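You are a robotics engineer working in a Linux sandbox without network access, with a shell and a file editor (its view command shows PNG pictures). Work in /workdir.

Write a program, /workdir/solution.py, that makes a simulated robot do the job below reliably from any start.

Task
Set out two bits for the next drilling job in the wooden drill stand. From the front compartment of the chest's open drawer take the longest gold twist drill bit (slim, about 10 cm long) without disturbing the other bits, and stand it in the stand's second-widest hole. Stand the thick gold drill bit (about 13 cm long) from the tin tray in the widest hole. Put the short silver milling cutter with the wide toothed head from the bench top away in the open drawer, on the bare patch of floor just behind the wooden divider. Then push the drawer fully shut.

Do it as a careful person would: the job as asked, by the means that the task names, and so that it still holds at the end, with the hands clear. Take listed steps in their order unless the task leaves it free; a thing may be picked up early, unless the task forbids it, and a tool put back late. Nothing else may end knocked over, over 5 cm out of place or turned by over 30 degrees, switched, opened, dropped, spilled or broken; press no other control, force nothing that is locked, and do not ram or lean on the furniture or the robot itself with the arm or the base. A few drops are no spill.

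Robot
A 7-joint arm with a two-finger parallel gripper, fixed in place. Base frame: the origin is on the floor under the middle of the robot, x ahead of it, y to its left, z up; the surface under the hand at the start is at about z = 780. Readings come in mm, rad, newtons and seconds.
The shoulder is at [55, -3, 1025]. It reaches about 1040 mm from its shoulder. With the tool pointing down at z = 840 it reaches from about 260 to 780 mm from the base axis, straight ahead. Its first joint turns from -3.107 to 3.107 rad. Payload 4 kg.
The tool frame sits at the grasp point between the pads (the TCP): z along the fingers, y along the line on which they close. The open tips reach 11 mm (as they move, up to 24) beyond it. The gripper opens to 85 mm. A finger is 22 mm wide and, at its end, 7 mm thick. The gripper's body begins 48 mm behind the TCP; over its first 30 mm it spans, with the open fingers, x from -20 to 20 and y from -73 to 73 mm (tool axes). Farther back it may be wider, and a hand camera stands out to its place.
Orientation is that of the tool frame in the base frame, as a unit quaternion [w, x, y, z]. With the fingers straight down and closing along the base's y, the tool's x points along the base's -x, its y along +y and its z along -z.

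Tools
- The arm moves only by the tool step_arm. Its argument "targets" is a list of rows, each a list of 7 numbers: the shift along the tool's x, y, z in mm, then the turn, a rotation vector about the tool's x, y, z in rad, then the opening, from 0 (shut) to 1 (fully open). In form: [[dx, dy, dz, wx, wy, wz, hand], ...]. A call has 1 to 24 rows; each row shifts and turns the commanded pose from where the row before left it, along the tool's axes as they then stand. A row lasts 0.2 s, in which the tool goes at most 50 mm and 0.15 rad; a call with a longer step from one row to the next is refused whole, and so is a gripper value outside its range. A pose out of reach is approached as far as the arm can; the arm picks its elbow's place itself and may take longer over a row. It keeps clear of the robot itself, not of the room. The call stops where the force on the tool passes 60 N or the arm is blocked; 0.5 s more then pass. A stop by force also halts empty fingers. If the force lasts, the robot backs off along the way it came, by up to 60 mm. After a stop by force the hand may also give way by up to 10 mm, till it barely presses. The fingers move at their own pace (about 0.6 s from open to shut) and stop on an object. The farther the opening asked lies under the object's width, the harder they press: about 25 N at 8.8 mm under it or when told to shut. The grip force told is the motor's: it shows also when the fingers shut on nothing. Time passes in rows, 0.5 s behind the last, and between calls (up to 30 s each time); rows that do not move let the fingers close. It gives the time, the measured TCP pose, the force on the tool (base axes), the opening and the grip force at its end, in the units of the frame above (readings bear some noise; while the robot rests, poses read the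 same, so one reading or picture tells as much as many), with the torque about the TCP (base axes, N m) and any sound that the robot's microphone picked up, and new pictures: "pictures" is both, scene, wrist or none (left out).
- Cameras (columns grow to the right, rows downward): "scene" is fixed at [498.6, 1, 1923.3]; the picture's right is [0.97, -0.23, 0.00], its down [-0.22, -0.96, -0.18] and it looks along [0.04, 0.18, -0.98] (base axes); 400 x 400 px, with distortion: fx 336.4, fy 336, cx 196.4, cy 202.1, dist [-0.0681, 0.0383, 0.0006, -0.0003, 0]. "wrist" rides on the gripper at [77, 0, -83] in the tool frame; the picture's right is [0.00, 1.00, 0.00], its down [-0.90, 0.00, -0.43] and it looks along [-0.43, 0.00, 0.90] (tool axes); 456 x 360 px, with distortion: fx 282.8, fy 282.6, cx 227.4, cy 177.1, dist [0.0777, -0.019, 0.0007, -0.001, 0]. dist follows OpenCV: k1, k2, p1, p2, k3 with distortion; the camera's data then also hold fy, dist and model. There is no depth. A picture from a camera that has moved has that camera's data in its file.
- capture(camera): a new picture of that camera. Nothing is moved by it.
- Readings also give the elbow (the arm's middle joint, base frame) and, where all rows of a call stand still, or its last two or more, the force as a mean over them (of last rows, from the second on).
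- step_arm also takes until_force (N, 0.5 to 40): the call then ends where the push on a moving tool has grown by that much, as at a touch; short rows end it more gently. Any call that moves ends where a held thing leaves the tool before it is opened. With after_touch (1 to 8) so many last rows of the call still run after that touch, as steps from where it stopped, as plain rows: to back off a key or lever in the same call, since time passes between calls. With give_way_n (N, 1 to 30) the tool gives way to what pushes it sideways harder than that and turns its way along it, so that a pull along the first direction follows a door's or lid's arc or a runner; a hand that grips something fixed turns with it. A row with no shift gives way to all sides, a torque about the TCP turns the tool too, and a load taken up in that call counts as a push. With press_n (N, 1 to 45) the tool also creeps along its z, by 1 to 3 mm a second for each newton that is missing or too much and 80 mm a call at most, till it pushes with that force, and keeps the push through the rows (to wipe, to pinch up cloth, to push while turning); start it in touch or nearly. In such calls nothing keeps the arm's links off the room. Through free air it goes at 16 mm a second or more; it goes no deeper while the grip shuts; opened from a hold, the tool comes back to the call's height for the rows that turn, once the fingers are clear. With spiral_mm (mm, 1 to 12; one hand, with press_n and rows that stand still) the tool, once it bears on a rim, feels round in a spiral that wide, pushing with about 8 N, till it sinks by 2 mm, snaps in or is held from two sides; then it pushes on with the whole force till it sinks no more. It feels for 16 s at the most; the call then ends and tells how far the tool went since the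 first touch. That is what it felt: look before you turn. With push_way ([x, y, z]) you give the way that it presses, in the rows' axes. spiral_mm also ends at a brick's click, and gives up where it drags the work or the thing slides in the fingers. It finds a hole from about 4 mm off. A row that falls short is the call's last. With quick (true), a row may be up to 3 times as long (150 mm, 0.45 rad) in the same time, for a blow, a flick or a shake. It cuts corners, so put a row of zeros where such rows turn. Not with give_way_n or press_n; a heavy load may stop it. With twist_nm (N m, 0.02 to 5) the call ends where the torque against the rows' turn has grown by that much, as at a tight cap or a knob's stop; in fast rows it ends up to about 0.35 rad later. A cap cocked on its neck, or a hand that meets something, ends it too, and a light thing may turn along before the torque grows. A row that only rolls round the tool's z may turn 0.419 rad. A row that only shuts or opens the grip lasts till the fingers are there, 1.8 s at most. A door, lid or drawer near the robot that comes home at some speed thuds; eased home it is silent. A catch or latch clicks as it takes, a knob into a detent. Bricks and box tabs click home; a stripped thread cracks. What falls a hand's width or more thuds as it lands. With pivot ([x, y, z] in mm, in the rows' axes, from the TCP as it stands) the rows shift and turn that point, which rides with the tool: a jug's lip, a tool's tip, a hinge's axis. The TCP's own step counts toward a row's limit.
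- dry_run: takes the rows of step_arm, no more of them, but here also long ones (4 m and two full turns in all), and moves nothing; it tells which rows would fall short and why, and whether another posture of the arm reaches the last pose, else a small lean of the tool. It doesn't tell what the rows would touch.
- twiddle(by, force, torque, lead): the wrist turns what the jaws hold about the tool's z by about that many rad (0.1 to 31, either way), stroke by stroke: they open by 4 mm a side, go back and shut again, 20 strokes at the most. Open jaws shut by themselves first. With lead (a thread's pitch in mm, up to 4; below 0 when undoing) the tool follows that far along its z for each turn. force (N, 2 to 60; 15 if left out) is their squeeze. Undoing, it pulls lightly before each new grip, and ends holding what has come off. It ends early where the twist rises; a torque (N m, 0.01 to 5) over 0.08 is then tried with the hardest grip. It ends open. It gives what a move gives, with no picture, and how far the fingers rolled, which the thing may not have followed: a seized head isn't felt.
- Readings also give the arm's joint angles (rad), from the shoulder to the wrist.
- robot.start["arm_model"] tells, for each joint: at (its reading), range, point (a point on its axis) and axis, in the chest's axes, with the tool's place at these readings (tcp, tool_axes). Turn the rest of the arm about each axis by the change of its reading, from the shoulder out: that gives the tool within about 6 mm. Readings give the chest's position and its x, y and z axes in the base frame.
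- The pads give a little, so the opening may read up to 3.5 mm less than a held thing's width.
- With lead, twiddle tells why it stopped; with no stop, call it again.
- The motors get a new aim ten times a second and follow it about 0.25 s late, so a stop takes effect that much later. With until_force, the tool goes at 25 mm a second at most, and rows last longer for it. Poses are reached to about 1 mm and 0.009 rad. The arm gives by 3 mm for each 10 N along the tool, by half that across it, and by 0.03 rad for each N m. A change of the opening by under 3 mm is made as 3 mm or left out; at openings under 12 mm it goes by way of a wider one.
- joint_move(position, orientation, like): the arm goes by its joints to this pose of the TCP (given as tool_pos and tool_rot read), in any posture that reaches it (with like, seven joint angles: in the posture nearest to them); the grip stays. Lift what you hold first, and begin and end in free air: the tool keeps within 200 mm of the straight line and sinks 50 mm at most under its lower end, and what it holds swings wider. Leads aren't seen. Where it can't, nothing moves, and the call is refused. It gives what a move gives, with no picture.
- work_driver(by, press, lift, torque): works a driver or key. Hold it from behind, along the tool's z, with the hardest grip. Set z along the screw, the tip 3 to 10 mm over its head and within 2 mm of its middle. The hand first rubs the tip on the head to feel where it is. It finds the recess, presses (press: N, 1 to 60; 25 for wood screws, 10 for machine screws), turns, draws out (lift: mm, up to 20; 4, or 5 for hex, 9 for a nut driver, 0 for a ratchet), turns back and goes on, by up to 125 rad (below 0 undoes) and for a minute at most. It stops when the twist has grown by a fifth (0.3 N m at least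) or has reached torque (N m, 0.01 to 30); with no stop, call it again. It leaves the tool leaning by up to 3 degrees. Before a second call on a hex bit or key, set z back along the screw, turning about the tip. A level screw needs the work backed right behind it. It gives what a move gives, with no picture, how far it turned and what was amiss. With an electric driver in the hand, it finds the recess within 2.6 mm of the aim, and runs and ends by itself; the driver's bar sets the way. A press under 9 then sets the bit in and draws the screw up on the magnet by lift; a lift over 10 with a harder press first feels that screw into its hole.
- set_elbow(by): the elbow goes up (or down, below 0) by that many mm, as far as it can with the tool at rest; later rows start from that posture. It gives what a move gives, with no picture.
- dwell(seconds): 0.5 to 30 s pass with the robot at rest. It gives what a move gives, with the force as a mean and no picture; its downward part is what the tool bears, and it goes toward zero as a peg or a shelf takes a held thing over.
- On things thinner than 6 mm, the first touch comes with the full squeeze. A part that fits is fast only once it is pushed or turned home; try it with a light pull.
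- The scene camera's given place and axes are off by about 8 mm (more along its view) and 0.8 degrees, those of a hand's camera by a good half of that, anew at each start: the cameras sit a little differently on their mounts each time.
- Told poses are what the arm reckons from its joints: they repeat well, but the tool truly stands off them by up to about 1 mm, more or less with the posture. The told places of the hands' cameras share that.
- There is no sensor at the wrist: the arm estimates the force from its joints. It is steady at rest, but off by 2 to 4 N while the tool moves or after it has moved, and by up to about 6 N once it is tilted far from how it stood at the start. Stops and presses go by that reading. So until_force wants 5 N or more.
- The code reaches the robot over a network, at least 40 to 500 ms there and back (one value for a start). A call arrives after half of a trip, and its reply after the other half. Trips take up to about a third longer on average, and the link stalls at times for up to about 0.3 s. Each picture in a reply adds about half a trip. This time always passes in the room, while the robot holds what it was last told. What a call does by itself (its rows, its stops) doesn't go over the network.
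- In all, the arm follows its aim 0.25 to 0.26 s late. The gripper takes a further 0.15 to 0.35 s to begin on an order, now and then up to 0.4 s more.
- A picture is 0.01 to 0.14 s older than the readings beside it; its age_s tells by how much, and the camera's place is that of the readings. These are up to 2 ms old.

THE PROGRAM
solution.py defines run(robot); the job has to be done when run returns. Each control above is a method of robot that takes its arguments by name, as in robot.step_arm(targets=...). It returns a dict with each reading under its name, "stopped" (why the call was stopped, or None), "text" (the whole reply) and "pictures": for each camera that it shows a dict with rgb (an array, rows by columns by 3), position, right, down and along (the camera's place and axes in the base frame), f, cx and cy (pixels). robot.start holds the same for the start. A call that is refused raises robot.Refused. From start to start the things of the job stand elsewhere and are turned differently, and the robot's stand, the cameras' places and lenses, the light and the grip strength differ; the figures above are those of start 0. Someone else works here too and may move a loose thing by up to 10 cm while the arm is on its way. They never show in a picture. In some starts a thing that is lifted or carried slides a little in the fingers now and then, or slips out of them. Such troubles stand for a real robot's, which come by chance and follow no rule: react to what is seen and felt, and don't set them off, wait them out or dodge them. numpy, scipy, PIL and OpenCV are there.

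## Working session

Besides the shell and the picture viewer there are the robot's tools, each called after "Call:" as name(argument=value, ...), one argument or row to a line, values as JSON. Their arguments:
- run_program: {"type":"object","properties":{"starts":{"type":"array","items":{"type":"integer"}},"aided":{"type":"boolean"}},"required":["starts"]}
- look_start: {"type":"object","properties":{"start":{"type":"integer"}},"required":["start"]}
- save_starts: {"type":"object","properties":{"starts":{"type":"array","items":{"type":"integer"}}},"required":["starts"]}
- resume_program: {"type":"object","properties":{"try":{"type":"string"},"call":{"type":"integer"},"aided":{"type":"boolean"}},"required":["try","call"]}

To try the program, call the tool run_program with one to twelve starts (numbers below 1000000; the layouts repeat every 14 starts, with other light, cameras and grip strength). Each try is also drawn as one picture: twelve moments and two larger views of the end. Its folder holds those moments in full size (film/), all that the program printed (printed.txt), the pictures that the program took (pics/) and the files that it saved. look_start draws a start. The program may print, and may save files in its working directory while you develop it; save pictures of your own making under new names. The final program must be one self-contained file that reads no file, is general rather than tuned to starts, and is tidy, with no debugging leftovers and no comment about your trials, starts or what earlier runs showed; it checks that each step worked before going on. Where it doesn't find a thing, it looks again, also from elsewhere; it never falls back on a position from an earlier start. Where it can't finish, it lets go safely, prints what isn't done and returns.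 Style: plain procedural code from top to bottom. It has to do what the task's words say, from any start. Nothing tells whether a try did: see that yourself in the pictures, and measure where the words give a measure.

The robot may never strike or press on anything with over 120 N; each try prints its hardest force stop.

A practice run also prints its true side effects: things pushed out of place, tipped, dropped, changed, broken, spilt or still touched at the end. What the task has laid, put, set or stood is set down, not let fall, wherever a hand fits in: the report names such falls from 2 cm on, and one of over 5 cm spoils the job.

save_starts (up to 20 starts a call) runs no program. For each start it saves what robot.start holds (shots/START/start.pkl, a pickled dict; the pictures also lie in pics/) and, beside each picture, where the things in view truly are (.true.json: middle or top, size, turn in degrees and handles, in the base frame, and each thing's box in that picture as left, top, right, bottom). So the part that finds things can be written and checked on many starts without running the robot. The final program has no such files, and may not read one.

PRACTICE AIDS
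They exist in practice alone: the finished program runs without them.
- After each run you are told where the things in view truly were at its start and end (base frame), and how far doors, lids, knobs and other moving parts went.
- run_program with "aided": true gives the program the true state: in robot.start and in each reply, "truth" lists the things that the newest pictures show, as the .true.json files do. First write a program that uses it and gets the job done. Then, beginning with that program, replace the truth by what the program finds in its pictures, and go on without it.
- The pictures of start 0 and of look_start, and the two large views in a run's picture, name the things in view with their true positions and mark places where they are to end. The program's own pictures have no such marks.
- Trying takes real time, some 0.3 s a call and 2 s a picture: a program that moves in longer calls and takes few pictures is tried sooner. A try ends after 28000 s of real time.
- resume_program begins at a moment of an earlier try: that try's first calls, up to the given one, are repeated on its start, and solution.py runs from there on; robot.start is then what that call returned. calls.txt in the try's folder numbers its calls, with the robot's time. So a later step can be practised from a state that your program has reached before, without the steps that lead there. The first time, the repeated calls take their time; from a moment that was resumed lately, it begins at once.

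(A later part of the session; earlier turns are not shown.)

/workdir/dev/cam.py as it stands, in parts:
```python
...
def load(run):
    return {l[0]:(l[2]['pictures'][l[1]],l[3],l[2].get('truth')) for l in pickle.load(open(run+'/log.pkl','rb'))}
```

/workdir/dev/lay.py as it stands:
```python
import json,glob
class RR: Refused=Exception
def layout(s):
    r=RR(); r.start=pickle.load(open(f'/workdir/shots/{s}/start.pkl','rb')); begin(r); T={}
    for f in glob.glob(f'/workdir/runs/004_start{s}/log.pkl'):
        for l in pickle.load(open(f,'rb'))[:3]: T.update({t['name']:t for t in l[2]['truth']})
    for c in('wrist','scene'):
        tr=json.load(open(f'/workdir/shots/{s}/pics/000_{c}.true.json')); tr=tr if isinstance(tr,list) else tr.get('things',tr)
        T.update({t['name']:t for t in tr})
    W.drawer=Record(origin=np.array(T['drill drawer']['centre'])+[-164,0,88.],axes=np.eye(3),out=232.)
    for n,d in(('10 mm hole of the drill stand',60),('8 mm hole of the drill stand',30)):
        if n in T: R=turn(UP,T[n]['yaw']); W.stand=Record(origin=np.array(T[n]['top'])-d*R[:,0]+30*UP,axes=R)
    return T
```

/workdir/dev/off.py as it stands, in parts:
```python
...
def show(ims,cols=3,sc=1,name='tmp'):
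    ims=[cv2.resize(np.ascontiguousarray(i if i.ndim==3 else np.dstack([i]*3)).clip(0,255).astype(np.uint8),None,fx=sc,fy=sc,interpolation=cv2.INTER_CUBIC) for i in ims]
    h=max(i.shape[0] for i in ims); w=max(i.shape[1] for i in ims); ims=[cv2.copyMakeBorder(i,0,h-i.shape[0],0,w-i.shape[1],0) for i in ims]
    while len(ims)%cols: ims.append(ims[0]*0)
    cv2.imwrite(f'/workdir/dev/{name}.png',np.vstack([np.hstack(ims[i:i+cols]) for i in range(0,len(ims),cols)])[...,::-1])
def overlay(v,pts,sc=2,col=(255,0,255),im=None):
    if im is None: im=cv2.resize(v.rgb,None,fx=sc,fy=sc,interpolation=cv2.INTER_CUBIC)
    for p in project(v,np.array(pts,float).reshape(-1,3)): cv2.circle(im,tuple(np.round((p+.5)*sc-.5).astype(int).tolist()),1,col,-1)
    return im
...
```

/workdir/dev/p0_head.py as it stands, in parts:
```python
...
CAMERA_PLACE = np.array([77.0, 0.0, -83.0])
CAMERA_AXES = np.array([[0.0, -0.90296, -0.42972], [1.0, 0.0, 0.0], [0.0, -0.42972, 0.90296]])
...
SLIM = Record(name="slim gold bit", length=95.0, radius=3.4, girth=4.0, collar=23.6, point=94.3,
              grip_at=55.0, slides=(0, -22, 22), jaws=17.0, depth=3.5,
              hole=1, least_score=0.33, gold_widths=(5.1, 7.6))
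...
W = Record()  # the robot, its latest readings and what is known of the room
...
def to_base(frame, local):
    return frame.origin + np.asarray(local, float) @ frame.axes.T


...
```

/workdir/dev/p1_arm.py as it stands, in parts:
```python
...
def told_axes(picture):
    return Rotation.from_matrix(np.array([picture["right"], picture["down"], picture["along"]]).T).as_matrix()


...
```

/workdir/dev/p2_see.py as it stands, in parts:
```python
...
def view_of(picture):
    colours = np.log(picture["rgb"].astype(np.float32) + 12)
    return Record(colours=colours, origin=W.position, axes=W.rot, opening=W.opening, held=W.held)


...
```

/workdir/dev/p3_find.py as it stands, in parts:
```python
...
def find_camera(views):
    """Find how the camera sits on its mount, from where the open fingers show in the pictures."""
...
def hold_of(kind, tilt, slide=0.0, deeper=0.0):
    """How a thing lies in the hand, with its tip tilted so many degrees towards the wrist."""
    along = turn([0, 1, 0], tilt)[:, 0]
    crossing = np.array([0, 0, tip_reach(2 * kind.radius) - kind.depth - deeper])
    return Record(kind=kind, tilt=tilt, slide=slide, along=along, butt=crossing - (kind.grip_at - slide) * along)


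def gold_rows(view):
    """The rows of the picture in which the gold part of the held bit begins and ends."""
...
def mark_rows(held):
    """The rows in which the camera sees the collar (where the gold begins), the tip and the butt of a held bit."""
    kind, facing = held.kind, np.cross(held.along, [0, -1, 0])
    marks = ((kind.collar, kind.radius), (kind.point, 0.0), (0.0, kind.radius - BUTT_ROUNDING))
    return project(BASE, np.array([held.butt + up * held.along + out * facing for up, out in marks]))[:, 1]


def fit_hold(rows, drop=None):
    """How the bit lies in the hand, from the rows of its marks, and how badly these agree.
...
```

```bash
cd /workdir; cat dev/p4_job.py | head -420
```

```text
# ---------------------------------------------------------------- looking round

def go_to(poses):
    """Go to the best of these poses in free air; the earlier ones are preferred."""
    plans = [Record(poses=[pose], held=W.held, cost=0.3 * i + 4 * edge_risk(pose[0][0])) for i, pose in enumerate(poses)]
    travel(choose(plans, W.opening).joints)


def aimed(point, distance, rot, aside=0.0):
    """The pose in which the camera has the point at this distance, above the fingers in its picture."""
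    return point - rot @ (CAMERA_PLACE + distance * turn([0, 1, 0], -13)[:, 2] + [0, aside, 0]), rot


def bench_view(y):
    """A picture of the bench from high above."""
    go_to([(np.array([380.0, y, z]), attitude(0, 35)) for z in (1330.0, 1270.0, 1210.0)])
    return look()


def drawer_view(x, y, z, lean):
    go_to([(to_base(W.drawer, (x - back, y, z + back)), W.drawer.axes @ attitude(0, lean)) for back in (0, 20, 40)])
    return look()


def low_view(x, y):
    """A picture of the bench round that place."""
    go_to([aimed(np.array([x, y, BENCH]), distance, attitude(0, lean)) for distance in (340, 380, 450) for lean in (22, 30, 15)])
    return look()


def tour(stops):
    """Yield a picture per stop (a function that takes one, and its arguments), save where the arm can't get."""
    for take_view, *arguments in stops:
        try:
            yield take_view(*arguments)
        except Failed:
            continue


def survey():
    """Look over the bench; find how the camera sits, and the drawer. Gives the pictures."""
    first = postures(np.array([380.0, 150.0, 1330.0]), attitude(0, 35))[0]
    if not (jump(first) or jump((W.joints + first) / 2) and jump(first)):
        travel(first)
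    views = [bench_view(y) for y in (-80, 150, 380)]
    find_camera(views)
    for more in (265, 35, 495, -195, None):
        found = max((search(view, brightness, drawer_pattern, np.array([520, view.origin[1], PANEL_TOP]), 200, 1.5,
                            range(-16, 17), 145) for view in views), key=lambda frame: frame.score)
        drawer, share = max((fit_frame(found, drawer_edges(), [view], (4, 2)) for view in views), key=lambda fit: fit[1])
        DEBUG('drawer', round(found.score, 2), drawer.origin, round(share, 2), W.mount)
        if found.score > 0.15 and share > 0.5:
            break
        if more is None:
            raise Failed("the open drawer is not to be found")
        views.append(bench_view(more))
    W.drawer = Record(origin=drawer.origin, axes=drawer.axes, out=160.0)
    inside = [drawer_view(25, 70, 130, 45), drawer_view(35, -50, 105, 42)]
    drawer, _ = fit_frame(drawer, drawer_edges(), inside, (6, 3, 2))
    W.drawer = Record(origin=drawer.origin, axes=drawer.axes, out=160.0)
    W.drawer.out = measure_out(inside)
    DEBUG('drawer', W.drawer.origin, heading_of(W.drawer.axes[:, 0]), W.drawer.out)
    return views, inside


def spot_stand(view, centre, span, step):
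    """Seek the stand in a picture and note where it is. Tells whether it was found."""
    found = search(view, brightness, stand_pattern, np.r_[centre[:2], BENCH + STAND_HEIGHT], span, step)
    if found.score < 0.25:
        return False
    stand, share = fit_frame(found, stand_edges(), [view], (4, 2, 1.5))
    DEBUG('stand', round(found.score, 2), stand.origin, round(heading_of(stand.axes[:, 0]), 1), round(share, 2))
    if share > 0.7:
        W.stand = stand
    return share > 0.7


def seek_stand(views):
    """Find the stand in the pictures at hand, or else in new ones."""
    fresh = tour((bench_view, y) for y in (380, 490, 265, 150, -80, -300))
    if not any(spot_stand(view, np.array([450, view.origin[1]]), 350, 2.5) for view in itertools.chain(views, fresh)):
        raise Failed("the drill stand is not to be found")


def seek_patch(views):
    """Find the bare patch in the drawer in the pictures at hand, or else in new ones."""
    fresh = tour((drawer_view, 70, y, 70, 32) for y in (-30, 30))
    for view in itertools.chain(views, fresh):
        W.patch = find_patch(view)
        if W.patch is not None:
            return
    raise Failed("there is no bare patch behind the divider")


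def over_drawer(point):
    x, y, _ = to_local(W.drawer, point)
    return x > -20 and abs(y) < PANEL_HALF_WIDTH


def spot(kind, view):
    """Seek the thing in a picture: in the drawer if the camera is close above that, else on the bench."""
    if over_drawer(view.origin) and view.origin[2] < PANEL_TOP + 180:
        return recognise(kind, view, to_base(W.drawer, (110, 0, FLOOR + 10)), 140)
    step = 2.0 if view.origin[2] > BENCH + 400 else 1.25
    return recognise(kind, view, np.array([view.origin[0] + 60, view.origin[1], BENCH + kind.radius + 2]), 180 * step, step)


def fresh_views(kind, near):
    """New pictures of the bench and of the drawer's inside, those of the nearest places first."""
    rows = {-160: (-170, 60, 290), -70: (-280, -60, 180, 400), 90: (-320, -80, 80, 320)}
    places = [near, *to_base(W.drawer, [(x, y, 0) for x in rows for y in rows[x]])]
    close = []
    for place in sorted(places, key=lambda place: np.linalg.norm((place - near)[:2])):
        if not over_drawer(place):
            close.append((low_view, max(place[0], BENCH_EDGE + 120), place[1]))
        elif kind is not CUTTER:
            close.append((drawer_view, 65, 0.4 * to_local(W.drawer, place)[1], 60, 28))
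    return tour(close + [(bench_view, W.drawer.origin[1] + y) for y in (0, -300, 300)])


def seek(kind, views, near, misses):
    """Find the thing in the pictures at hand, or else in new ones; not where it has twice been missed."""
    for view in itertools.chain(views, fresh_views(kind, near)):
        thing = spot(kind, view)
        if thing is not None and sum(np.linalg.norm(thing.origin - miss) < 20 for miss in misses) < 2:
            return thing
    raise Failed(f"the {kind.name} is not to be found{' where it can be taken' if misses else ''}")


# ---------------------------------------------------------------- taking and laying down

def approach(thing, style):
    """Poses from free air down to the one in which the fingers hold the thing where it lies.

    The style tells where the fingers hold it, how the hand stands, and how it shifts and leans back on its way up.
    """
    point = to_base(thing, (thing.kind.grip_at - style.slide - thing.kind.length / 2, 0, 0))
    heading, reach = heading_of(thing.axes[:, 0]) + style.about, tip_reach(2 * thing.kind.radius) - thing.kind.depth
    poses = []
    for height in (165, 110, 65, 25, 0):
        share = max(height - 25, 0) / 140
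        rot = attitude(heading, style.lean + share * style.unlean, style.side)
        poses.append((point + height * UP + share * style.shift - reach * rot[:, 2], rot))
    return poses


def approaches(thing, stances, slide):
    """Plans to reach the thing in the stances (about, lean, side, cost)."""
    if not in_drawer(thing.origin):
        ways = itertools.product((0, -40, -80, -120), (0,), (0, 12, 24))
    elif to_local(W.drawer, thing.origin)[0] > W.drawer.out - 100:
        ways = itertools.product((-40, -70, -100), (0, -30, 30), (0, 10, 20))
    else:
        ways = itertools.product((0, -25, 25), (0, -30, 30), (0, 10, 20))
    ways = [(W.drawer.axes @ (x, y, 0), unlean) for x, y, unlean in ways]
    styles = [Record(slide=slide, about=about, lean=lean, side=side, shift=shift, unlean=unlean,
                     cost=cost + 0.01 * np.abs(shift).sum() + 0.03 * unlean)
              for about, lean, side, cost in stances for shift, unlean in ways]
    return [Record(poses=approach(thing, style), held=hold_in(thing, style), cost=style.cost, style=style) for style in styles]


def hold_in(thing, style):
    """How the thing will lie in the hand when it is taken in this style."""
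    held = hold_of(thing.kind, np.degrees(np.arcsin(thing.axes[2, 0])) * (-1 if style.about else 1) - style.lean, style.slide)
    if style.about:
        held.butt, held.along = held.butt + 2 * (thing.kind.grip_at - style.slide) * held.along, -held.along
    return held


def frames(pose, thing):
    """Whether the camera has both ends of the thing well within its picture in this pose."""
    ends = to_base(thing, [(s * (thing.kind.length / 2 + 12), 0, 0) for s in (-1, 1)])
    return (np.abs(project(Record(origin=pose[0], axes=pose[1]), ends) - (228, 150)) < (200, 140)).all()


def usual_stances(thing):
    """The stances that give a hold from which the thing can go straight to its place."""
    if thing.kind is CUTTER:
        return [(about, lean, side, 0.3 * abs(lean) + 0.3 * abs(side))
                for about in (0, 180) for lean in (0, -6, -12, -20) for side in (0, -6, 6, -12, 12)]
    # The camera goes to the tip, and the hand leans that way, so that it later sees past the butt.
    # On the flat bench, a hand that leans far to the side does not get both fingers down to the bit.
    leans, most = ((-10, -7, -16), 20) if in_drawer(thing.origin) else ((-10, -14, -18), 2 * thing.kind.radius)
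    return [(0, lean, side, 0.3 * abs(lean + 10) + 0.5 * abs(side) + 3 * max(abs(side) - 10, 0))
            for lean in leans for side in (0, -5, 5, -10, 10, -15, 15, -20, 20) if abs(side) <= most]


def plan_taking(thing, slide):
    """How to take the thing: in a usual stance, or else in any that gets it out of a tight spot."""
    others = [(about, lean, side, 0.4 * abs(lean) + 0.8 * abs(side))
              for about in (0, 180) for lean in (0, -10, 10, -20, 20, -32, 32) for side in (0, -6, 6)]
    for stances in (usual_stances(thing), others):
        try:
            return choose([plan for plan in approaches(thing, stances, slide) if frames(plan.poses[0], thing)], thing.kind.jaws)
        except NoRoom:
            continue
    raise NoRoom(f"the hand has no room at the {thing.kind.name}")


def side_views(pose, reach):
    """Pictures from both sides of the pose, as far from it as there is room."""
    views = []
    for s in (-1, 1):
        for distance in np.arange(reach, -1, -10):
            aside = (pose[0] + s * distance * pose[1][:, 1], pose[1])
            if hand_clearance(*between([pose, aside]), W.opening, None, True) > 12 and follow(W.joints, [aside]) is not None:
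                glide(*aside)
                views.append(look())
                break
    glide(*pose)
    return views


def lower(position, rot, force=6.0, speed=20.0):
    """Go gently to the pose. Tells whether a touch ended the move."""
    return move(position, rot, speed, until_force=force)


def come_over(thing, slide):
    """Go over the thing and find it again from there. Gives its frame and the style in which to take it."""
    for _ in range(4):
        plan = plan_taking(thing, slide)
        DEBUG('plan', vars(plan.style), round(plan.room), plan.joints)
        travel(plan.joints)
        seen = recognise(thing.kind, look(), thing.origin, 130)
        if seen is None:
            raise Failed(f"the {thing.kind.name} is not where it seemed to be")
        if np.linalg.norm(seen.origin - thing.origin) < 10 and seen.axes[:, 0] @ thing.axes[:, 0] > 0.985:
            return seen, plan.style
        thing = seen
    raise Failed(f"the {thing.kind.name} keeps moving")


def last_look(thing):
    """With the fingers just above the thing, see that it still lies there, and exactly where."""
    kind, view = thing.kind, look()
    seen = match(kind, view, thing.origin, 12, 0.6, heading_of(thing.axes[:, 0]) + np.arange(-12, 13, 2))
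    DEBUG('last look', seen.score, to_local(thing, seen.origin), heading_of(thing.axes.T @ seen.axes[:, 0]))
    if seen.score < kind.least_score / 2 or abs(to_local(thing, seen.origin)[1]) > 5:
        raise Failed(f"the {kind.name} has been moved")
    return thing if kind is CUTTER else fit_bit(thing, [view])


def grip(thing, slide):
    """Look closely at the thing, go down to it and shut the fingers on it."""
    kind = thing.kind
    thing, style = come_over(thing, slide)
    W.way_out = approach(thing, style)
    if kind is not CUTTER:
        thing = fit_bit(thing, side_views(W.way_out[0], 80))
        W.way_out = approach(thing, style)
    glide_through(W.way_out[1:4], 100)
    thing = last_look(thing)
    TRUE(thing)
    W.way_out = approach(thing, style)
    position, rot = W.way_out[-1]
    glide(position + 14 * UP, rot, 60)
    if lower(position - (0 if in_drawer(position) else 7) * UP, rot):
        DEBUG('touched', W.position - position)
        glide(W.position + 0.7 * UP, rot)
    if W.position[2] > position[2] + 4.5 + np.abs(rot[2, :2]) @ (FINGER_HALF_WIDTH, kind.jaws / 2 + 7):
        raise NoRoom("something lies in the way of the fingers")
    set_opening(0)
    DEBUG('grip', W.position - position, W.opening)
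    if not holding(kind):
        raise NoRoom(f"the fingers missed the {kind.name}")
    W.held, W.source = hold_in(thing, style), thing
    W.gripped_tilt = W.held.tilt


def take(thing):
    """Grip the thing where the fingers find room, and lift it out into free air."""
    for slide in thing.kind.slides:
        set_opening(thing.kind.jaws)
        leave()
        try:
            grip(thing, slide)
        except NoRoom as failure:
            print(f"A grip failed because {failure}.")
        else:
            return leave()
    set_opening(thing.kind.jaws)
    raise Failed(f"the {thing.kind.name} is not to be gripped")


def leave():
    """Go back up the way that led down."""
    higher = [pose for pose in W.way_out[::-1] if pose[0][2] > W.position[2] + 8]
    if higher:
        glide(*higher[0], 50)
        glide_through(higher, 120)
    W.way_out = []


def plan_laying(places):
    about, plans = 180 if W.held.along[0] < 0 else 0, []
    for place in places:
        stances = [(about, -W.held.tilt, side, 0.15 * abs(side) + place.cost) for side in (0, -13, 13, -17, 17, -21, 21)]
        plans += approaches(place, stances, W.held.slide)
    return choose(plans, 2 * W.held.kind.radius + 7)


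def lay(places):
    """Set the held thing down in one of these frames, let go and leave."""
    kind, plan = W.held.kind, plan_laying(places)
    DEBUG('lay', vars(plan.style), round(plan.room), plan.joints, heading_of(plan.poses[-1][1][:, 0]))
    travel(plan.joints)
    W.way_out = plan.poses
    glide_through(plan.poses[1:4], 100)
    position, rot = plan.poses[-1]
    if not lower(position - 8 * UP, rot):
        raise Failed(f"the {kind.name} did not come down as expected")
    DEBUG('laid', W.position - position)
    glide(W.position + 0.7 * UP)
    set_opening(2 * kind.radius + 7)
    W.held = None
    leave()


def set_aside():
    """Lay the held thing on a bare part of the bench, to be gripped anew."""
    kind, (front, middle) = W.held.kind, W.drawer.origin[:2]
    xs, ys = np.arange(BENCH_EDGE + 50, front + 20, 2.0), middle + np.arange(-400, -40, 2.0)
    bare = is_bare(*top_view(low_view(front - 90, middle - 200), BASE, xs, ys, BENCH))
    row, column, radius = widest_gap(binary_closing(bare, iterations=3))  # specks of dirt don't count
    DEBUG('aside', xs[column], ys[row], 2 * radius)
    if 2 * radius < kind.length / 2:
        raise Failed("there is no bare spot on the bench")
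    place = np.array([xs[column], ys[row], BENCH + kind.radius])
    lay([Record(kind=kind, origin=place, axes=turn(UP, heading), cost=0.0) for heading in (0, -45, 45, -90, 90)])


# ---------------------------------------------------------------- standing a bit in its hole

def upright(heading, butt, lean=0.0):
    """The pose that holds the bit upright with its butt at that point, or leans it so many degrees to the left."""
    rot = turn(level(heading), -lean) @ attitude(heading, 90 - W.held.tilt)
    return butt - rot @ W.held.butt, rot


def butt_now():
    return W.position + W.rot @ W.held.butt


def rest_spot(heading):
    """From the hole to a plain spot of the stand's top beside it, on the side of the hand."""
    across = W.stand.axes[:, 1]
    return -14 * across * (1 if across @ level(heading) > 0 else -1)


def plan_standing():
    """From where the hand comes to the hole, and to which side it leans the bit to set it in."""
    hole, plans = to_base(W.stand, hole_place(W.held.kind.hole)), []
    for heading, lean in itertools.product(range(-120, 160, 5), (-ENTRY_LEAN, ENTRY_LEAN)):
        ahead, rest = level(heading), hole + rest_spot(heading)
        before = (hole + 110 * UP, hole + 20 * UP + 14 * ahead, 2 * hole - rest + 20 * UP - 10 * ahead, rest, hole + 15 * UP)
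        after = (hole, hole - HOLE_DEPTH * UP, hole - 20 * UP - 45 * ahead, hole + 40 * UP - 55 * ahead)
        poses = [upright(heading, butt) for butt in before + after]
        poses.insert(len(before), upright(heading, hole, lean))
        plans.append(Record(poses=poses, held=None, cost=0.2 * max(abs(heading) - 30, 0), heading=heading, lean=lean))
    return choose(plans, 2 * W.held.kind.radius + 3)


def stand_view(heading):
    """A picture of the stand from about that heading, in which it lies beside the fingers."""
    go_to([aimed(W.stand.origin, 320, attitude(heading + veer, lean), aside)
           for lean in (40, 30, 50, 20) for veer in (0, -20, 20) for aside in (-100, 100)])
    return look()


def check_stand():
    """Look at the bit in the hand and at the stand. Tells whether that was found."""
    view = stand_view(plan_standing().heading)
    W.held, _ = fit_hold(gold_rows(view))
    return spot_stand(view, W.stand.origin, 130, 1.5)


def hover(heading, point, row):
    """A picture with the upright bit a little above the stand, in which a point of its top shows in that row."""
    poses = [upright(heading, point + 20 * UP + ahead * level(heading)) for ahead in range(-30, 36)]
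    glide(*min(poses, key=lambda pose: abs(project(Record(origin=pose[0], axes=pose[1]), point)[1] - row)), 100)
    return look()


def sight_hole(heading, hole):
    """Find the hole, which is expected at this place, past the butt of the bit."""
    return measure_hole(hover(heading, hole, max(339, mark_rows(W.held)[2] + 14)), W.held.kind.hole, hole)


def feel_hold(heading, hole):
    """Find exactly where the butt of the bit is: see it against the stand's top, then set it on that."""
    collar, tip, butt = mark_rows(W.held)
    rest = hole + rest_spot(heading)
    view = hover(heading, 2 * hole - rest, butt + 2)
    seen_collar, seen_tip = gold_rows(view)
    seen_butt = butt_row(view, butt + seen_collar - collar)
    glide(*upright(heading, rest + 15 * UP))
    if not lower(*upright(heading, rest - 12 * UP), speed=10):
        raise Failed("the bit did not meet the stand")
    # Wood behind the tip can pass for gold, so the tip's earlier row gets its chance too.
    fits = [fit_hold([seen_collar, row, seen_butt], W.position[2] - hole[2]) for row in (seen_tip, tip)]
    held, misfit = min(fits, key=lambda fit: fit[1])
    glide(W.position + 10 * UP, speed=40)
    if misfit > 4:
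        raise Failed("the bit has shifted in the fingers")
    W.held = held


def enter_hole(heading, lean, hole):
    """Dip the edge of the leaning bit's butt into the hole, hook the rim and straighten it. Tells whether it is in."""
    kind, way = W.held.kind, np.sign(lean) * level(heading + 90)
    start = hole - 0.46 * kind.radius * way
    for _ in range(4):  # the joints stick a little: come down again till the butt is on its line
        glide_through([upright(heading, start + height * UP, lean) for height in (10, 4)], 30)
        if np.linalg.norm((butt_now() - start)[:2]) < 0.5:
            break
    DEBUG('over', _, butt_now() - start)
    lower(W.position - 6 * UP, W.rot, 5, 10)
    start, play = butt_now(), HOLE_RADII[kind.hole] - kind.radius
```

```bash
cd /workdir; tail -n +420 dev/p4_job.py; cat dev/dbg.py; cat dev/off.py; cat dev/o.sh; cat dev/mont.py
```

```text
    start, play = butt_now(), HOLE_RADII[kind.hole] - kind.radius
    steps = ((2.7, 0.2, lean), (3.4, -1.3, lean), (3.9, -2.5, lean / 2), (4.2, -4.5, 0))
    move_through([upright(heading, start + (on + play) * way + up * UP, slant) for on, up, slant in steps], 10, until_force=10)
    DEBUG('entered', start - hole, butt_now() - hole, W.stopped)
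    return butt_now()[2] < start[2] - 3


def sink(heading, top):
    """Lower the bit to the bottom of its hole; where it binds, rock it to the side where it gives. Gives its depth."""
    rock, deepest, rocks = 0.0, -np.inf, [0.0]
    while rocks and deepest < HOLE_DEPTH - 3:
        swing = rocks.pop(0) - rock
        if swing:
            pivot, rot = butt_now() + (top - butt_now()[2]) / 2 * UP, turn(level(heading + 90), swing)
            move(pivot + rot @ (W.position - pivot), rot @ W.rot)
        rock += swing
        lower(W.position - (butt_now()[2] - top + HOLE_DEPTH + 4) * UP, W.rot, 7, 15)
        DEBUG('depth', rock, top - butt_now()[2], W.force)
        if top - butt_now()[2] > deepest + 0.8:
            deepest, way = top - butt_now()[2], 1 if swing > 0 else -1
            rocks = [rock + way * more for more in (1.5, -1.5, 3.0, -3.0, 0.0) if abs(rock + way * more) < 10]
    return deepest


def stand_bit():
    """Stand the held bit in its hole, let go and see that it stands."""
    kind = W.held.kind
    if not check_stand():
        seek_stand([])
        if not check_stand():
            raise Failed("the drill stand is not to be made out")
    plan = plan_standing()
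    DEBUG('standing', plan.heading, plan.lean, round(plan.room), plan.joints)
    heading, ahead = plan.heading, level(plan.heading)
    travel(plan.joints)
    W.way_out = plan.poses[:2]
    hole = sight_hole(heading, to_base(W.stand, hole_place(kind.hole)))
    feel_hold(heading, hole)
    for shift in (0.0, 1.2, -1.2):
        hole = sight_hole(heading, hole)
        if enter_hole(heading, plan.lean, hole + shift * ahead):
            break
        glide(W.position + 12 * UP, speed=30)
    else:
        raise Failed("the bit does not find its hole")
    if sink(heading, hole[2]) < 8:
        raise Failed("the bit does not go down its hole")
    hole = np.r_[butt_now()[:2], hole[2]]
    set_opening(2 * kind.radius + 5.5)
    W.held, W.standing[kind.hole] = None, kind.length - HOLE_DEPTH
    here, rot = W.position, W.rot
    glide(here - 45 * ahead + 10 * UP, rot, 60)
    view = look()
    glide_through([(here - 55 * ahead + 70 * UP, rot), (here - 55 * ahead + 110 * UP, rot)], 120)
    W.way_out = []
    if not stands(view, kind, hole):
        raise Failed("the bit does not stand in its hole")


def is_standing(kind):
    """Look from two sides whether the bit stands in its hole."""
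    W.standing[kind.hole] = kind.length - HOLE_DEPTH
    for heading in (0, 60):
        view = stand_view(heading)
        if not (spot_stand(view, W.stand.origin, 130, 1.5) and stands(view, kind, to_base(W.stand, hole_place(kind.hole)))):
            del W.standing[kind.hole]
            return False
    return True


# ---------------------------------------------------------------- the cutter and the drawer

def put_away():
    """Lay the held cutter on the bare patch behind the divider."""
    patch = to_base(W.drawer, W.patch + 8 * UP)
    lay([Record(kind=CUTTER, origin=patch, axes=W.drawer.axes @ turn(UP, heading + veer), cost=0.1 * abs(veer))
         for heading in (90, -90) for veer in (0, -25, 25)])
    if not patch_is_covered(drawer_view(70, 0, 70, 32)):
        raise Failed("the cutter does not lie on the patch")


def pushing(depth, heading):
    """The pose in which the edge of the shut fingertips is where the panel is when pushed in by so much.

    The hand leans farther back as it nears the chest, to keep clear of the handle above.
    """
    rot = W.drawer.axes @ attitude(heading, 42 + 20 * max(depth, 0) / W.drawer.out)
    return to_base(W.drawer, (depth, 0, -20)) - rot @ (FINGER_HALF_WIDTH, 0, tip_reach(0)), rot


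def pushed_in():
    return to_local(W.drawer, W.position + W.rot @ (FINGER_HALF_WIDTH, 0, tip_reach(0)))[0]


def shut_drawer():
    """Push the drawer home with the shut fingers on its panel, above the handle."""
    set_opening(0)
    out = W.drawer.out
    plan = choose([Record(poses=[pushing(-55, heading), pushing(-20, heading)], held=None, cost=0.2 * abs(heading + 15),
                          heading=heading) for heading in (-15, 0, -30, 15)], 0.0)
    DEBUG('push', plan.heading, plan.room, plan.joints)
    travel(plan.joints)
    glide(*plan.poses[1], 60)
    for depth, speed, force in ((out - 16, 25, 40), (out + 15, 4, 25), (out + 20, 8, 40), (out + 20, 8, None)):
        stopped = move(*pushing(depth, plan.heading), speed, **({"until_force": force} if force else {}))
        DEBUG('pushed', depth, stopped, pushed_in(), W.force, W.joints)
        shut = stopped and pushed_in() > out - 11
        if shut:
            break
    glide(*pushing(pushed_in() - 70, plan.heading), 60)
    if not shut:
        raise Failed("the drawer does not go fully in")


# ---------------------------------------------------------------- the job

def recover():
    """After a step has failed, see whether the hand still holds its thing, and go back into free air."""
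    for tries_left in (1, 0):
        if W.held is not None:
            set_opening(0)
            W.held = W.held if holding(W.held.kind) else None
        try:
            return leave()
        except Failed:
            if not tries_left:
                raise


def worked(step, *arguments):
    """Take a step. Where it fails, say so and get ready for another try."""
    try:
        step(*arguments)
    except Failed as failure:
        print(f"A try failed because {failure}.")
        recover()
        return False
    return True


def is_well_held():
    """Whether the hand holds its thing so that it can put it in its place: a bit near its middle, tip to the camera."""
    held = W.held
    return held is not None and (held.kind is CUTTER or abs(held.slide) < 15 and 0 < held.tilt < 27 and held.along[0] > 0)


def is_in_place(kind):
    return patch_is_covered(drawer_view(70, -25, 70, 32)) if kind is CUTTER else is_standing(kind)


def fetch_and_place(kind, views, near):
    """Find the thing, take it and put it in its place; after a mishap, go on from how things then are."""
    place, misses = put_away if kind is CUTTER else stand_bit, []
    for _ in range(9):
        thing, views, W.source = seek(kind, views, near, misses), [], None
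        worked(take, thing)
        if W.source is None:
            near = thing.origin
            misses.append(near)
            continue
        if any(is_well_held() and worked(place) for _ in range(2)):
            return
        if W.held is not None and not worked(set_aside) and W.held is not None:
            break
        near = W.position
        if is_in_place(kind):
            return
    raise Failed(f"no try with the {kind.name} worked")


def let_go():
    """Put back what the hand still holds."""
    try:
        recover()
        if W.held is not None:
            lay([Record(**vars(W.source), cost=0.0)])
    except (Failed, W.robot.Refused) as failure:
        print(f"The hand could not get clear: {failure}.")


def run(robot):
    W.robot, W.arm, W.lens = robot, arm_model(robot.start), robot.start["pictures"]["wrist"]
    W.offset, W.mount, W.hand = np.zeros(3), np.zeros(6), 1.0
    W.held = W.drawer = W.stand = None
    W.standing, W.way_out = dict(OWN_BITS), []
    note(robot.start)
    undone = ["stand the slim bit", "stand the thick bit", "put the cutter away", "shut the drawer"]
    try:
        bench_views, drawer_views = survey()
        seek_stand(bench_views[::-1])
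        seek_patch(drawer_views[::-1])
        # For each thing, the pictures at hand that may show it, and where from the drawer to begin any further search.
        things = ((SLIM, drawer_views, (80, 0, 0)), (THICK, bench_views, (100, -300, 0)), (CUTTER, [], (-100, -50, 0)))
        for kind, views, near in things:
            fetch_and_place(kind, views, to_base(W.drawer, near))
            undone.pop(0)
        if not worked(shut_drawer):
            shut_drawer()
        print("Done.")
    except (Failed, robot.Refused) as failure:
        let_go()
        print(f"Stopped because {failure}. Not done: {', '.join(undone)}.")


# ---- DEV
import pickle, time, sys, traceback
np.set_printoptions(precision=2, suppress=True, linewidth=200)
LOG=[]; TR={}; NOW=[0]
def DEBUG(*a): print('%5.0f'%NOW[0],*[round(float(x),2) if isinstance(x,(float,np.floating)) else x for x in a])
_note=note
def note(reply):
    NOW[0]=reply['time']
    for t in reply.get('truth') or []: TR[t['name']]=t
    r=_note(reply)
    if reply['stopped'] and 'as was asked' not in reply['stopped']: DEBUG('STOP',reply['stopped'][:120],W.position)
    for line in reply.get('text','').split('\n'):
        if 'sound' in line.lower() or 'heard' in line.lower(): DEBUG('SOUND',line[:120])
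    return r
_look=look
def look():
    r=note(W.robot.step_arm(targets=still_rows(3),pictures='wrist')); f=sys._getframe(1)
    name='%02d_%s'%(len(LOG),f.f_code.co_name); v=view_of(r['pictures']['wrist']); v.name=name
    state={k:getattr(W,k,None) for k in('held','drawer','stand','mount')}; state['standing']=dict(W.standing)
    LOG.append((name,'wrist',{'pictures':r['pictures'],'truth':r.get('truth')},{k:v for k,v in r.items() if k!='pictures'},pickle.dumps({k:{a:b for a,b in vars(x).items() if a!='kind'}|({'kind':x.kind.name} if hasattr(x,'kind') else {}) if isinstance(x,Record) else x for k,x in state.items()})))
    return v
NAMES={'slim gold bit':'6.8 mm twist drill bit','thick gold bit':'used 10 mm twist drill bit','milling cutter':'T-slot mill'}
def TRUE(thing):
    t=TR.get(NAMES[thing.kind.name])
    if t: DEBUG('true',t['centre'],t['yaw'],'in found frame',to_local(thing,t['centre']),(t['yaw']-heading_of(thing.axes[:,0])+180)%360-180)
def SWEEP(): list(fresh_views(THICK,W.position))
def begin(robot):
    W.robot=robot; W.offset=np.zeros(3); W.hand=1.0; W.held=None; W.drawer=None; W.stand=None; W.standing={3:57,4:46}; W.arm=arm_model(robot.start); W.mount=np.zeros(6)
    W.lens=(robot.start.get('pictures') or {}).get('wrist') or robot.capture(camera='wrist')['pictures']['wrist']
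    for i in range(8): note(robot.start)
_run=run
def run(robot):
    out=sys.stdout; sys.stdout=open('debug.txt','w')
    try: _run(robot)
    except Exception: traceback.print_exc(file=sys.stdout)
    finally:
        pickle.dump(LOG,open('log.pkl','wb')); sys.stdout.close(); sys.stdout=out
        print(''.join(l for l in open('debug.txt') if not l.startswith(' '))[-400:])
def loadrun(run):
    """{name: view} with .truth"""
    V={}
    for l in pickle.load(open(f'/workdir/runs/{run}/log.pkl','rb')):
        if l[1]!='wrist': continue
        pic=l[2]['pictures']['wrist']; W.lens=pic; W.offset=np.zeros(3); note({**l[3],'pictures':{'wrist':pic}})
        v=view_of(pic); v.rgb=pic['rgb']; v.truth={t['name']:t for t in l[2].get('truth') or []}; v.name=l[0]; v.joints=W.joints; V[l[0]]=v; v.state=pickle.loads(l[4]) if len(l)>4 else None
    return V
def show(ims,cols=3,sc=1,name='tmp'):
    ims=[cv2.resize(np.ascontiguousarray(i if i.ndim==3 else np.dstack([i]*3)).clip(0,255).astype(np.uint8),None,fx=sc,fy=sc,interpolation=cv2.INTER_CUBIC) for i in ims]
    h=max(i.shape[0] for i in ims); w=max(i.shape[1] for i in ims); ims=[cv2.copyMakeBorder(i,0,h-i.shape[0],0,w-i.shape[1],0) for i in ims]
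    while len(ims)%cols: ims.append(ims[0]*0)
    cv2.imwrite(f'/workdir/dev/{name}.png',np.vstack([np.hstack(ims[i:i+cols]) for i in range(0,len(ims),cols)])[...,::-1])
def overlay(v,pts,sc=2,col=(255,0,255),im=None):
    if im is None: im=cv2.resize(v.rgb,None,fx=sc,fy=sc,interpolation=cv2.INTER_CUBIC)
    for p in project(v,np.array(pts,float).reshape(-1,3)): cv2.circle(im,tuple(np.round((p+.5)*sc-.5).astype(int).tolist()),1,col,-1)
    return im
def truecor(s):
    c=pickle.load(open('/workdir/dev/cor2.pkl','rb'))[s]; return np.r_[CAMERA_AXES@c[:3],c[3:6]]
W.mount=np.zeros(6); W.held=None; W.drawer=None

KINDS={k.name:k for k in (SLIM,THICK,CUTTER)}
def restore(v):
    for k,x in v.state.items():
        if isinstance(x,dict) and k!='standing':
            x=Record(**x)
            if hasattr(x,'kind'): x.kind=KINDS[x.kind]
        setattr(W,k,x)
    v.held=W.held; W.position,W.rot,W.opening,W.joints=v.origin,v.axes,v.opening,v.joints
    return v
def limit(poses,opening,held):
    tcp,tool=between(poses); walls,floors=obstacles(True); out=[]
    for nm,balls,boxes in (('hand',hand_balls(opening),walls+floors),('tip',tip_balls(opening,held),walls)):
        for b in boxes:
            r=min((ball_clearance(tcp[i][None]+tool[i]@bl[:3],bl[3],[b]),i,tuple(bl.round().tolist())) for i in range(len(tcp)) for bl in balls)
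            out.append((round(float(r[0]),1),nm,r[1],r[2],np.array(b[1]).tolist()))
    return sorted(out)[:3]
#!/bin/bash
# offline: o.sh script.py
cd /workdir/dev; cat p[0-8]_*.py dbg.py lay.py off.py $1 > /tmp/t_$$.py; cd ..; shift; python3 /tmp/t_$$.py "$@"
import sys,cv2,numpy as np
# usage: mont.py out scale cols files...
out,sc,cols=sys.argv[1],float(sys.argv[2]),int(sys.argv[3])
ims=[]
for f in sys.argv[4:]:
    im=cv2.imread(f); im=cv2.resize(im,None,fx=sc,fy=sc,interpolation=cv2.INTER_CUBIC if sc>1 else cv2.INTER_AREA)
    cv2.putText(im,'/'.join(f.split('/')[-3::2])[-30:],(4,14),0,0.45,(0,255,0),1); ims.append(im)
h=max(i.shape[0] for i in ims); w=max(i.shape[1] for i in ims)
ims=[cv2.copyMakeBorder(i,0,h-i.shape[0],0,w-i.shape[1],cv2.BORDER_CONSTANT) for i in ims]
while len(ims)%cols: ims.append(ims[0]*0)
cv2.imwrite(out,np.vstack([np.hstack(ims[i:i+cols]) for i in range(0,len(ims),cols)]))
```

```bash
cd /workdir; sed -n 40,100p runs/042_start4211/calls.txt | cut -c1-200; P=runs/042_start4211/pics; python3 dev/mont.py dev/tmp.png 1 3 $P/042_wrist.png $P/047_wrist.png $P/054_wrist.png $P/059_wrist.png $P/068_wrist.png $P/081_wrist.png
```

```text
40 84.5 s step_arm
41 85.7 s step_arm
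42 89.4 s step_arm
43 90.3 s set_elbow
44 92.0 s step_arm
45 93.2 s step_arm
46 94.4 s step_arm
47 97.0 s step_arm
48 97.8 s step_arm
49 104.1 s step_arm
50 105.7 s step_arm
51 107.0 s set_elbow
52 108.2 s step_arm
53 110.6 s step_arm
54 111.9 s set_elbow
55 114.1 s step_arm
56 116.5 s step_arm
57 117.3 s step_arm
58 118.9 s step_arm
59 120.1 s step_arm
60 122.4 s step_arm
61 128.3 s step_arm
62 130.3 s step_arm
63 134.9 s step_arm
64 136.9 s set_elbow
65 138.1 s step_arm
66 140.1 s step_arm
67 141.9 s step_arm
68 142.8 s set_elbow
69 144.0 s step_arm
70 145.7 s step_arm
71 146.9 s step_arm
72 149.1 s step_arm
73 151.1 s step_arm
74 152.4 s step_arm
75 154.7 s step_arm
76 155.8 s step_arm
77 156.8 s step_arm
78 158.5 s step_arm
79 159.3 s step_arm
80 160.9 s step_arm
81 162.1 s step_arm
82 164.3 s step_arm
83 174.6 s step_arm
84 176.5 s step_arm
85 177.7 s step_arm
86 181.2 s step_arm
87 182.8 s step_arm
88 184.0 s step_arm
89 185.3 s step_arm
90 187.9 s step_arm
91 188.7 s step_arm
92 192.1 s step_arm
93 193.3 s step_arm
94 196.9 s step_arm
95 198.5 s step_arm
96 199.7 s step_arm
97 201.0 s step_arm
98 203.6 s step_arm
99 204.4 s step_arm
100 210.8 s step_arm
```

View /workdir/dev/tmp.png

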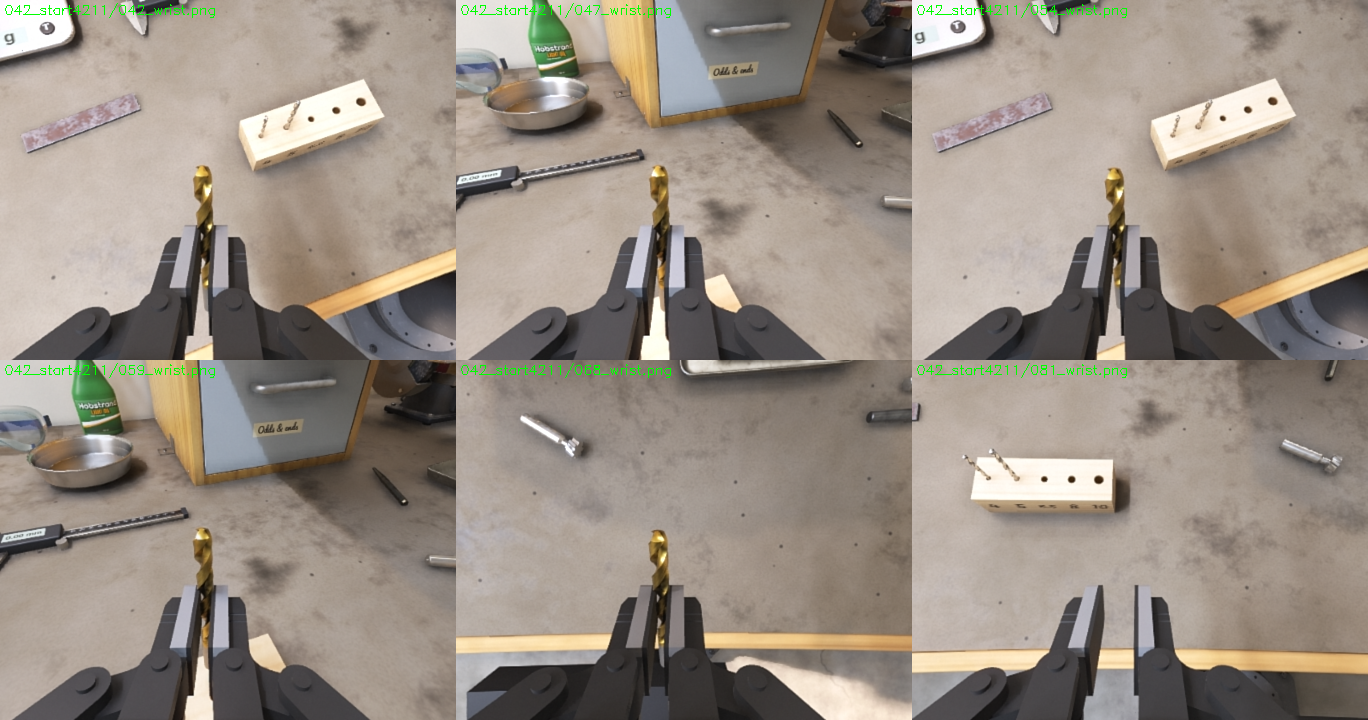

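```bash
cd /workdir; cat runs/042_start4211/pics/047_wrist.json; cat > /tmp/z.py <<'E'
import cv2,sys,numpy as np
ims=[]
for f in sys.argv[1:]:
    im=cv2.imread(f)[220:360,160:290]; im=cv2.resize(im,None,fx=2.5,fy=2.5,interpolation=cv2.INTER_CUBIC); cv2.putText(im,f[-33:],(2,12),0,0.4,(0,255,0),1); ims.append(im)
while len(ims)%4: ims.append(ims[0]*0)
cv2.imwrite('/workdir/dev/tmp.png',np.vstack([np.hstack(ims[i:i+4]) for i in range(0,len(ims),4)]))
E
P=runs/042_start4211/pics; python3 /tmp/z.py $P/047_wrist.png $P/059_wrist.png $P/11{2,8}_wrist.png $P/12{2,9}_wrist.png $P/171_wrist.png $P/181_wrist.png; ls runs/042_start4200/pics | grep png | tr '\n' ' '
```

```text
{"position": [356.7, 398.1, 988.4], "right": [-0.3481, -0.9375, -0.0002], "down": [-0.5767, 0.2143, -0.7883], "along": [0.739, -0.2743, -0.6153], "f": 282.8, "cx": 227.4, "cy": 177.1, "fy": 282.6, "dist": [0.0777, -0.019, 0.0007, -0.001, 0], "model": "radial", "age_s": 0.111}000_scene.png 000_wrist.png 005_wrist.png 008_wrist.png 012_wrist.png 015_wrist.png 017_wrist.png 023_wrist.png 025_wrist.png 028_wrist.png 032_wrist.png 042_wrist.png 046_wrist.png 049_wrist.png 055_wrist.png 067_wrist.png 075_wrist.png 078_wrist.png 080_wrist.png 084_wrist.png 095_wrist.png 101_wrist.png 103_wrist.png 109_wrist.png 120_wrist.png 125_wrist.png 128_wrist.png 131_wrist.png 150_wrist.png 
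```

View /workdir/dev/tmp.png

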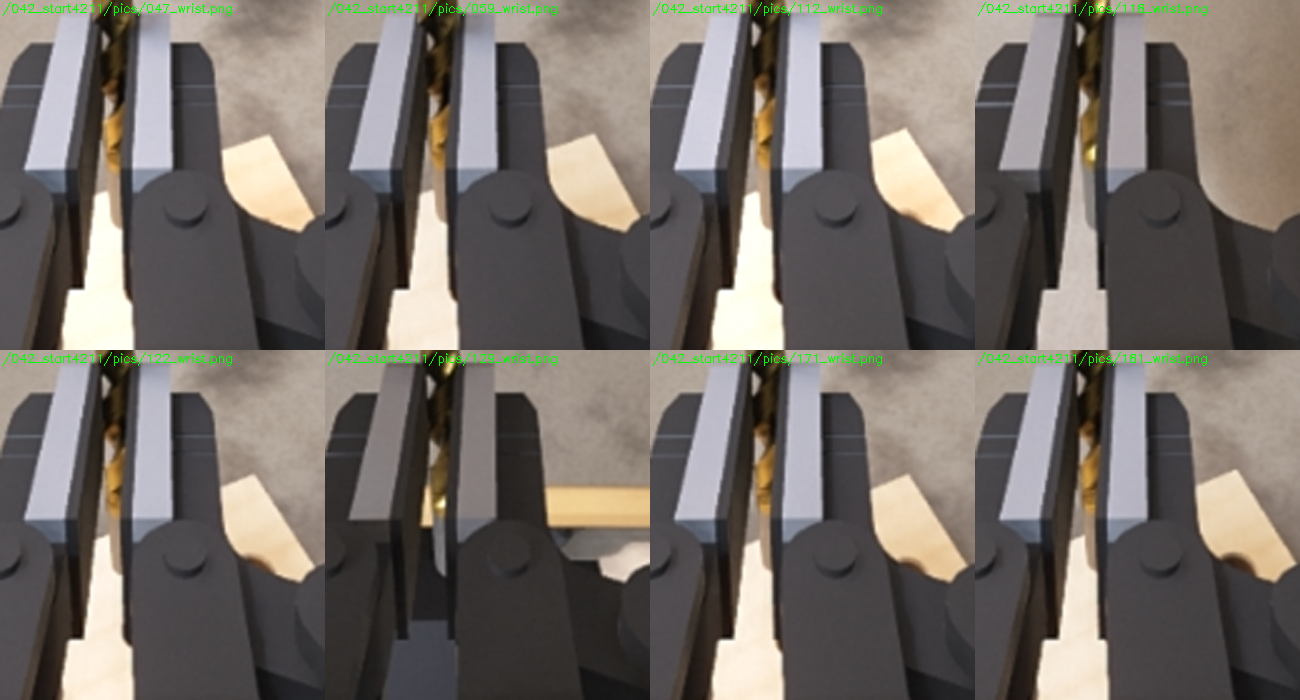

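```bash
cd /workdir
cat >> dev/off.py <<'E'
import json, glob
def loadpic(f,opening=85.2):
    pic=json.load(open(f.replace('.png','.json'))); pic['rgb']=cv2.imread(f)[...,::-1].copy(); pic['position']=np.array(pic['position']); W.lens=pic
    W.rot=told_axes(pic)@CAMERA_AXES.T; W.position=pic['position']-W.rot@CAMERA_PLACE; W.opening=opening
    v=view_of(pic); v.rgb=pic['rgb']; v.name=f; return v
E
cat > dev/t30.py <<'E'
for run in sorted(glob.glob('runs/042_*')+glob.glob('runs/037_*')+glob.glob('runs/036_*')):
    fs=sorted(glob.glob(run+'/pics/*_wrist.png'))[1:4]
    vs=[loadpic(f) for f in fs]; find_camera(vs); print(run,W.mount, 'hole' in open(run+'/printed.txt').read())
E
dev/o.sh t30.py
```

```text
runs/036_start208 [-2.18 -6.6   3.05  0.08  0.08  0.13] False
runs/036_start209 [-3.63 -0.27  0.16  0.1   0.09  0.12] False
runs/036_start210 [ 2.59 -2.35  1.67  0.05  0.09  0.21] False
runs/036_start211 [-3.19 -1.76 -6.22 -0.07  0.36  0.07] False
runs/036_start212 [ 1.27 -1.21 -2.2   0.03 -0.04 -0.28] False
runs/036_start213 [-1.28 -5.13  3.16  0.03  0.15 -0.09] False
runs/036_start216 [ 3.77  3.61  0.4   0.02 -0.01 -0.2 ] False
runs/036_start220 [-1.01  3.76  0.48 -0.01 -0.01 -0.53] False
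runs/037_start308 [-3.55 -5.48 10.89  0.02 -0.    0.  ] True
runs/037_start309 [ 5.92 -1.09 -9.41  0.03 -0.1  -0.47] False
runs/037_start310 [-2.17  5.41  1.03  0.04  0.28 -0.01] False
runs/037_start311 [-2.15 -0.48 -2.88  0.09  0.02 -0.08] False
runs/037_start312 [ 1.3  -0.14 -4.7   0.03  0.06  0.18] False
runs/037_start313 [-0.03  4.81 -1.24 -0.03  0.01 -0.01] False
runs/037_start314 [ 1.87 -4.92 -0.49  0.04  0.11  0.19] False
runs/037_start315 [-1.07  1.55 -0.78 -0.   -0.38  0.18] False
runs/037_start316 [-2.45  0.18  1.88 -0.01  0.1   0.43] False
runs/037_start317 [-1.96 -1.99 -3.43 -0.01 -0.02 -0.03] False
runs/037_start320 [-0.92  4.63 -3.6  -0.    0.15 -0.11] False
runs/037_start321 [-0.53 -1.99 -3.83  0.05  0.05  0.09] False
runs/042_start4200 [ 1.56  2.44 -2.9   0.08  0.08  0.15] False
runs/042_start4201 [ 4.73  1.19 -7.82  0.08 -0.04 -0.23] False
runs/042_start4202 [ 4.1   5.26 -4.05  0.11 -0.02  0.  ] False
runs/042_start4203 [-3.23  3.82 -0.9   0.13 -0.01 -0.36] False
runs/042_start4204 [-0.33 -1.33  7.83  0.04  0.1  -0.04] False
runs/042_start4205 [ 2.2   0.63 -3.51  0.13  0.05  0.03] False
runs/042_start4206 [-0.2  -2.67 -0.37  0.1   0.14 -0.58] False
runs/042_start4207 [-6.89  1.03  0.3   0.01 -0.01 -0.19] False
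runs/042_start4210 [ 0.55  5.25 -1.31  0.    0.01 -0.34] False
runs/042_start4211 [4.11 9.22 3.32 0.02 0.1  0.13] True
runs/042_start4212 [-4.03 -2.52  9.58  0.05  0.    0.05] False
runs/042_start4213 [-5.87  3.36  3.82 -0.01 -0.03 -0.24] False
```

```bash
cd /workdir; cat > dev/t31.py <<'E'
run='runs/042_start4211'
fs=sorted(glob.glob(run+'/pics/*_wrist.png'))[1:4]
find_camera([loadpic(f) for f in fs]); ims=[]
for n in ('042','047','059','122'):
    W.held=hold_of(SLIM,13); W.gripped_tilt=13
    v=loadpic(f'{run}/pics/{n}_wrist.png',6.5)
    rows=gold_rows(v); W.held,_=fit_hold(rows); print(n,rows,mark_rows(W.held))
    h=W.held; pts=[h.butt+s*h.along+(0,y,0) for s in np.arange(0,95,4.) for y in(-3.4,3.4)]+[(x,y,-14) for x in (-11,11) for y in (-3.3,3.3)]
    im=overlay(v,to_base(v,pts),5); ims.append(im[230*5:,175*5:240*5])
show(ims,4)
E
dev/o.sh t31.py
```

```text
    0 hold [286.5 165.5] [12.93  4.18  0.01] [-0.02  0.01  0.01 -0.03] 13
042 (np.float64(286.5), np.float64(165.5)) [286.48 165.52 309.14]
    0 hold [286.5 165.5] [12.93  4.18  0.01] [-0.02  0.01  0.01 -0.03] 13
047 (np.float64(286.5), np.float64(165.5)) [286.48 165.52 309.14]
    0 hold [285.5 167.5] [13.89  3.94 -0.07] [ 0.2  -0.13 -0.1   0.44] 13
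059 (np.float64(285.5), np.float64(167.5)) [285.81 167.24 307.69]
    0 hold [284.5 164.5] [13.66  5.09 -0.06] [ 0.16 -0.1  -0.08  0.33] 13
122 (np.float64(284.5), np.float64(164.5)) [284.74 164.29 307.02]
```

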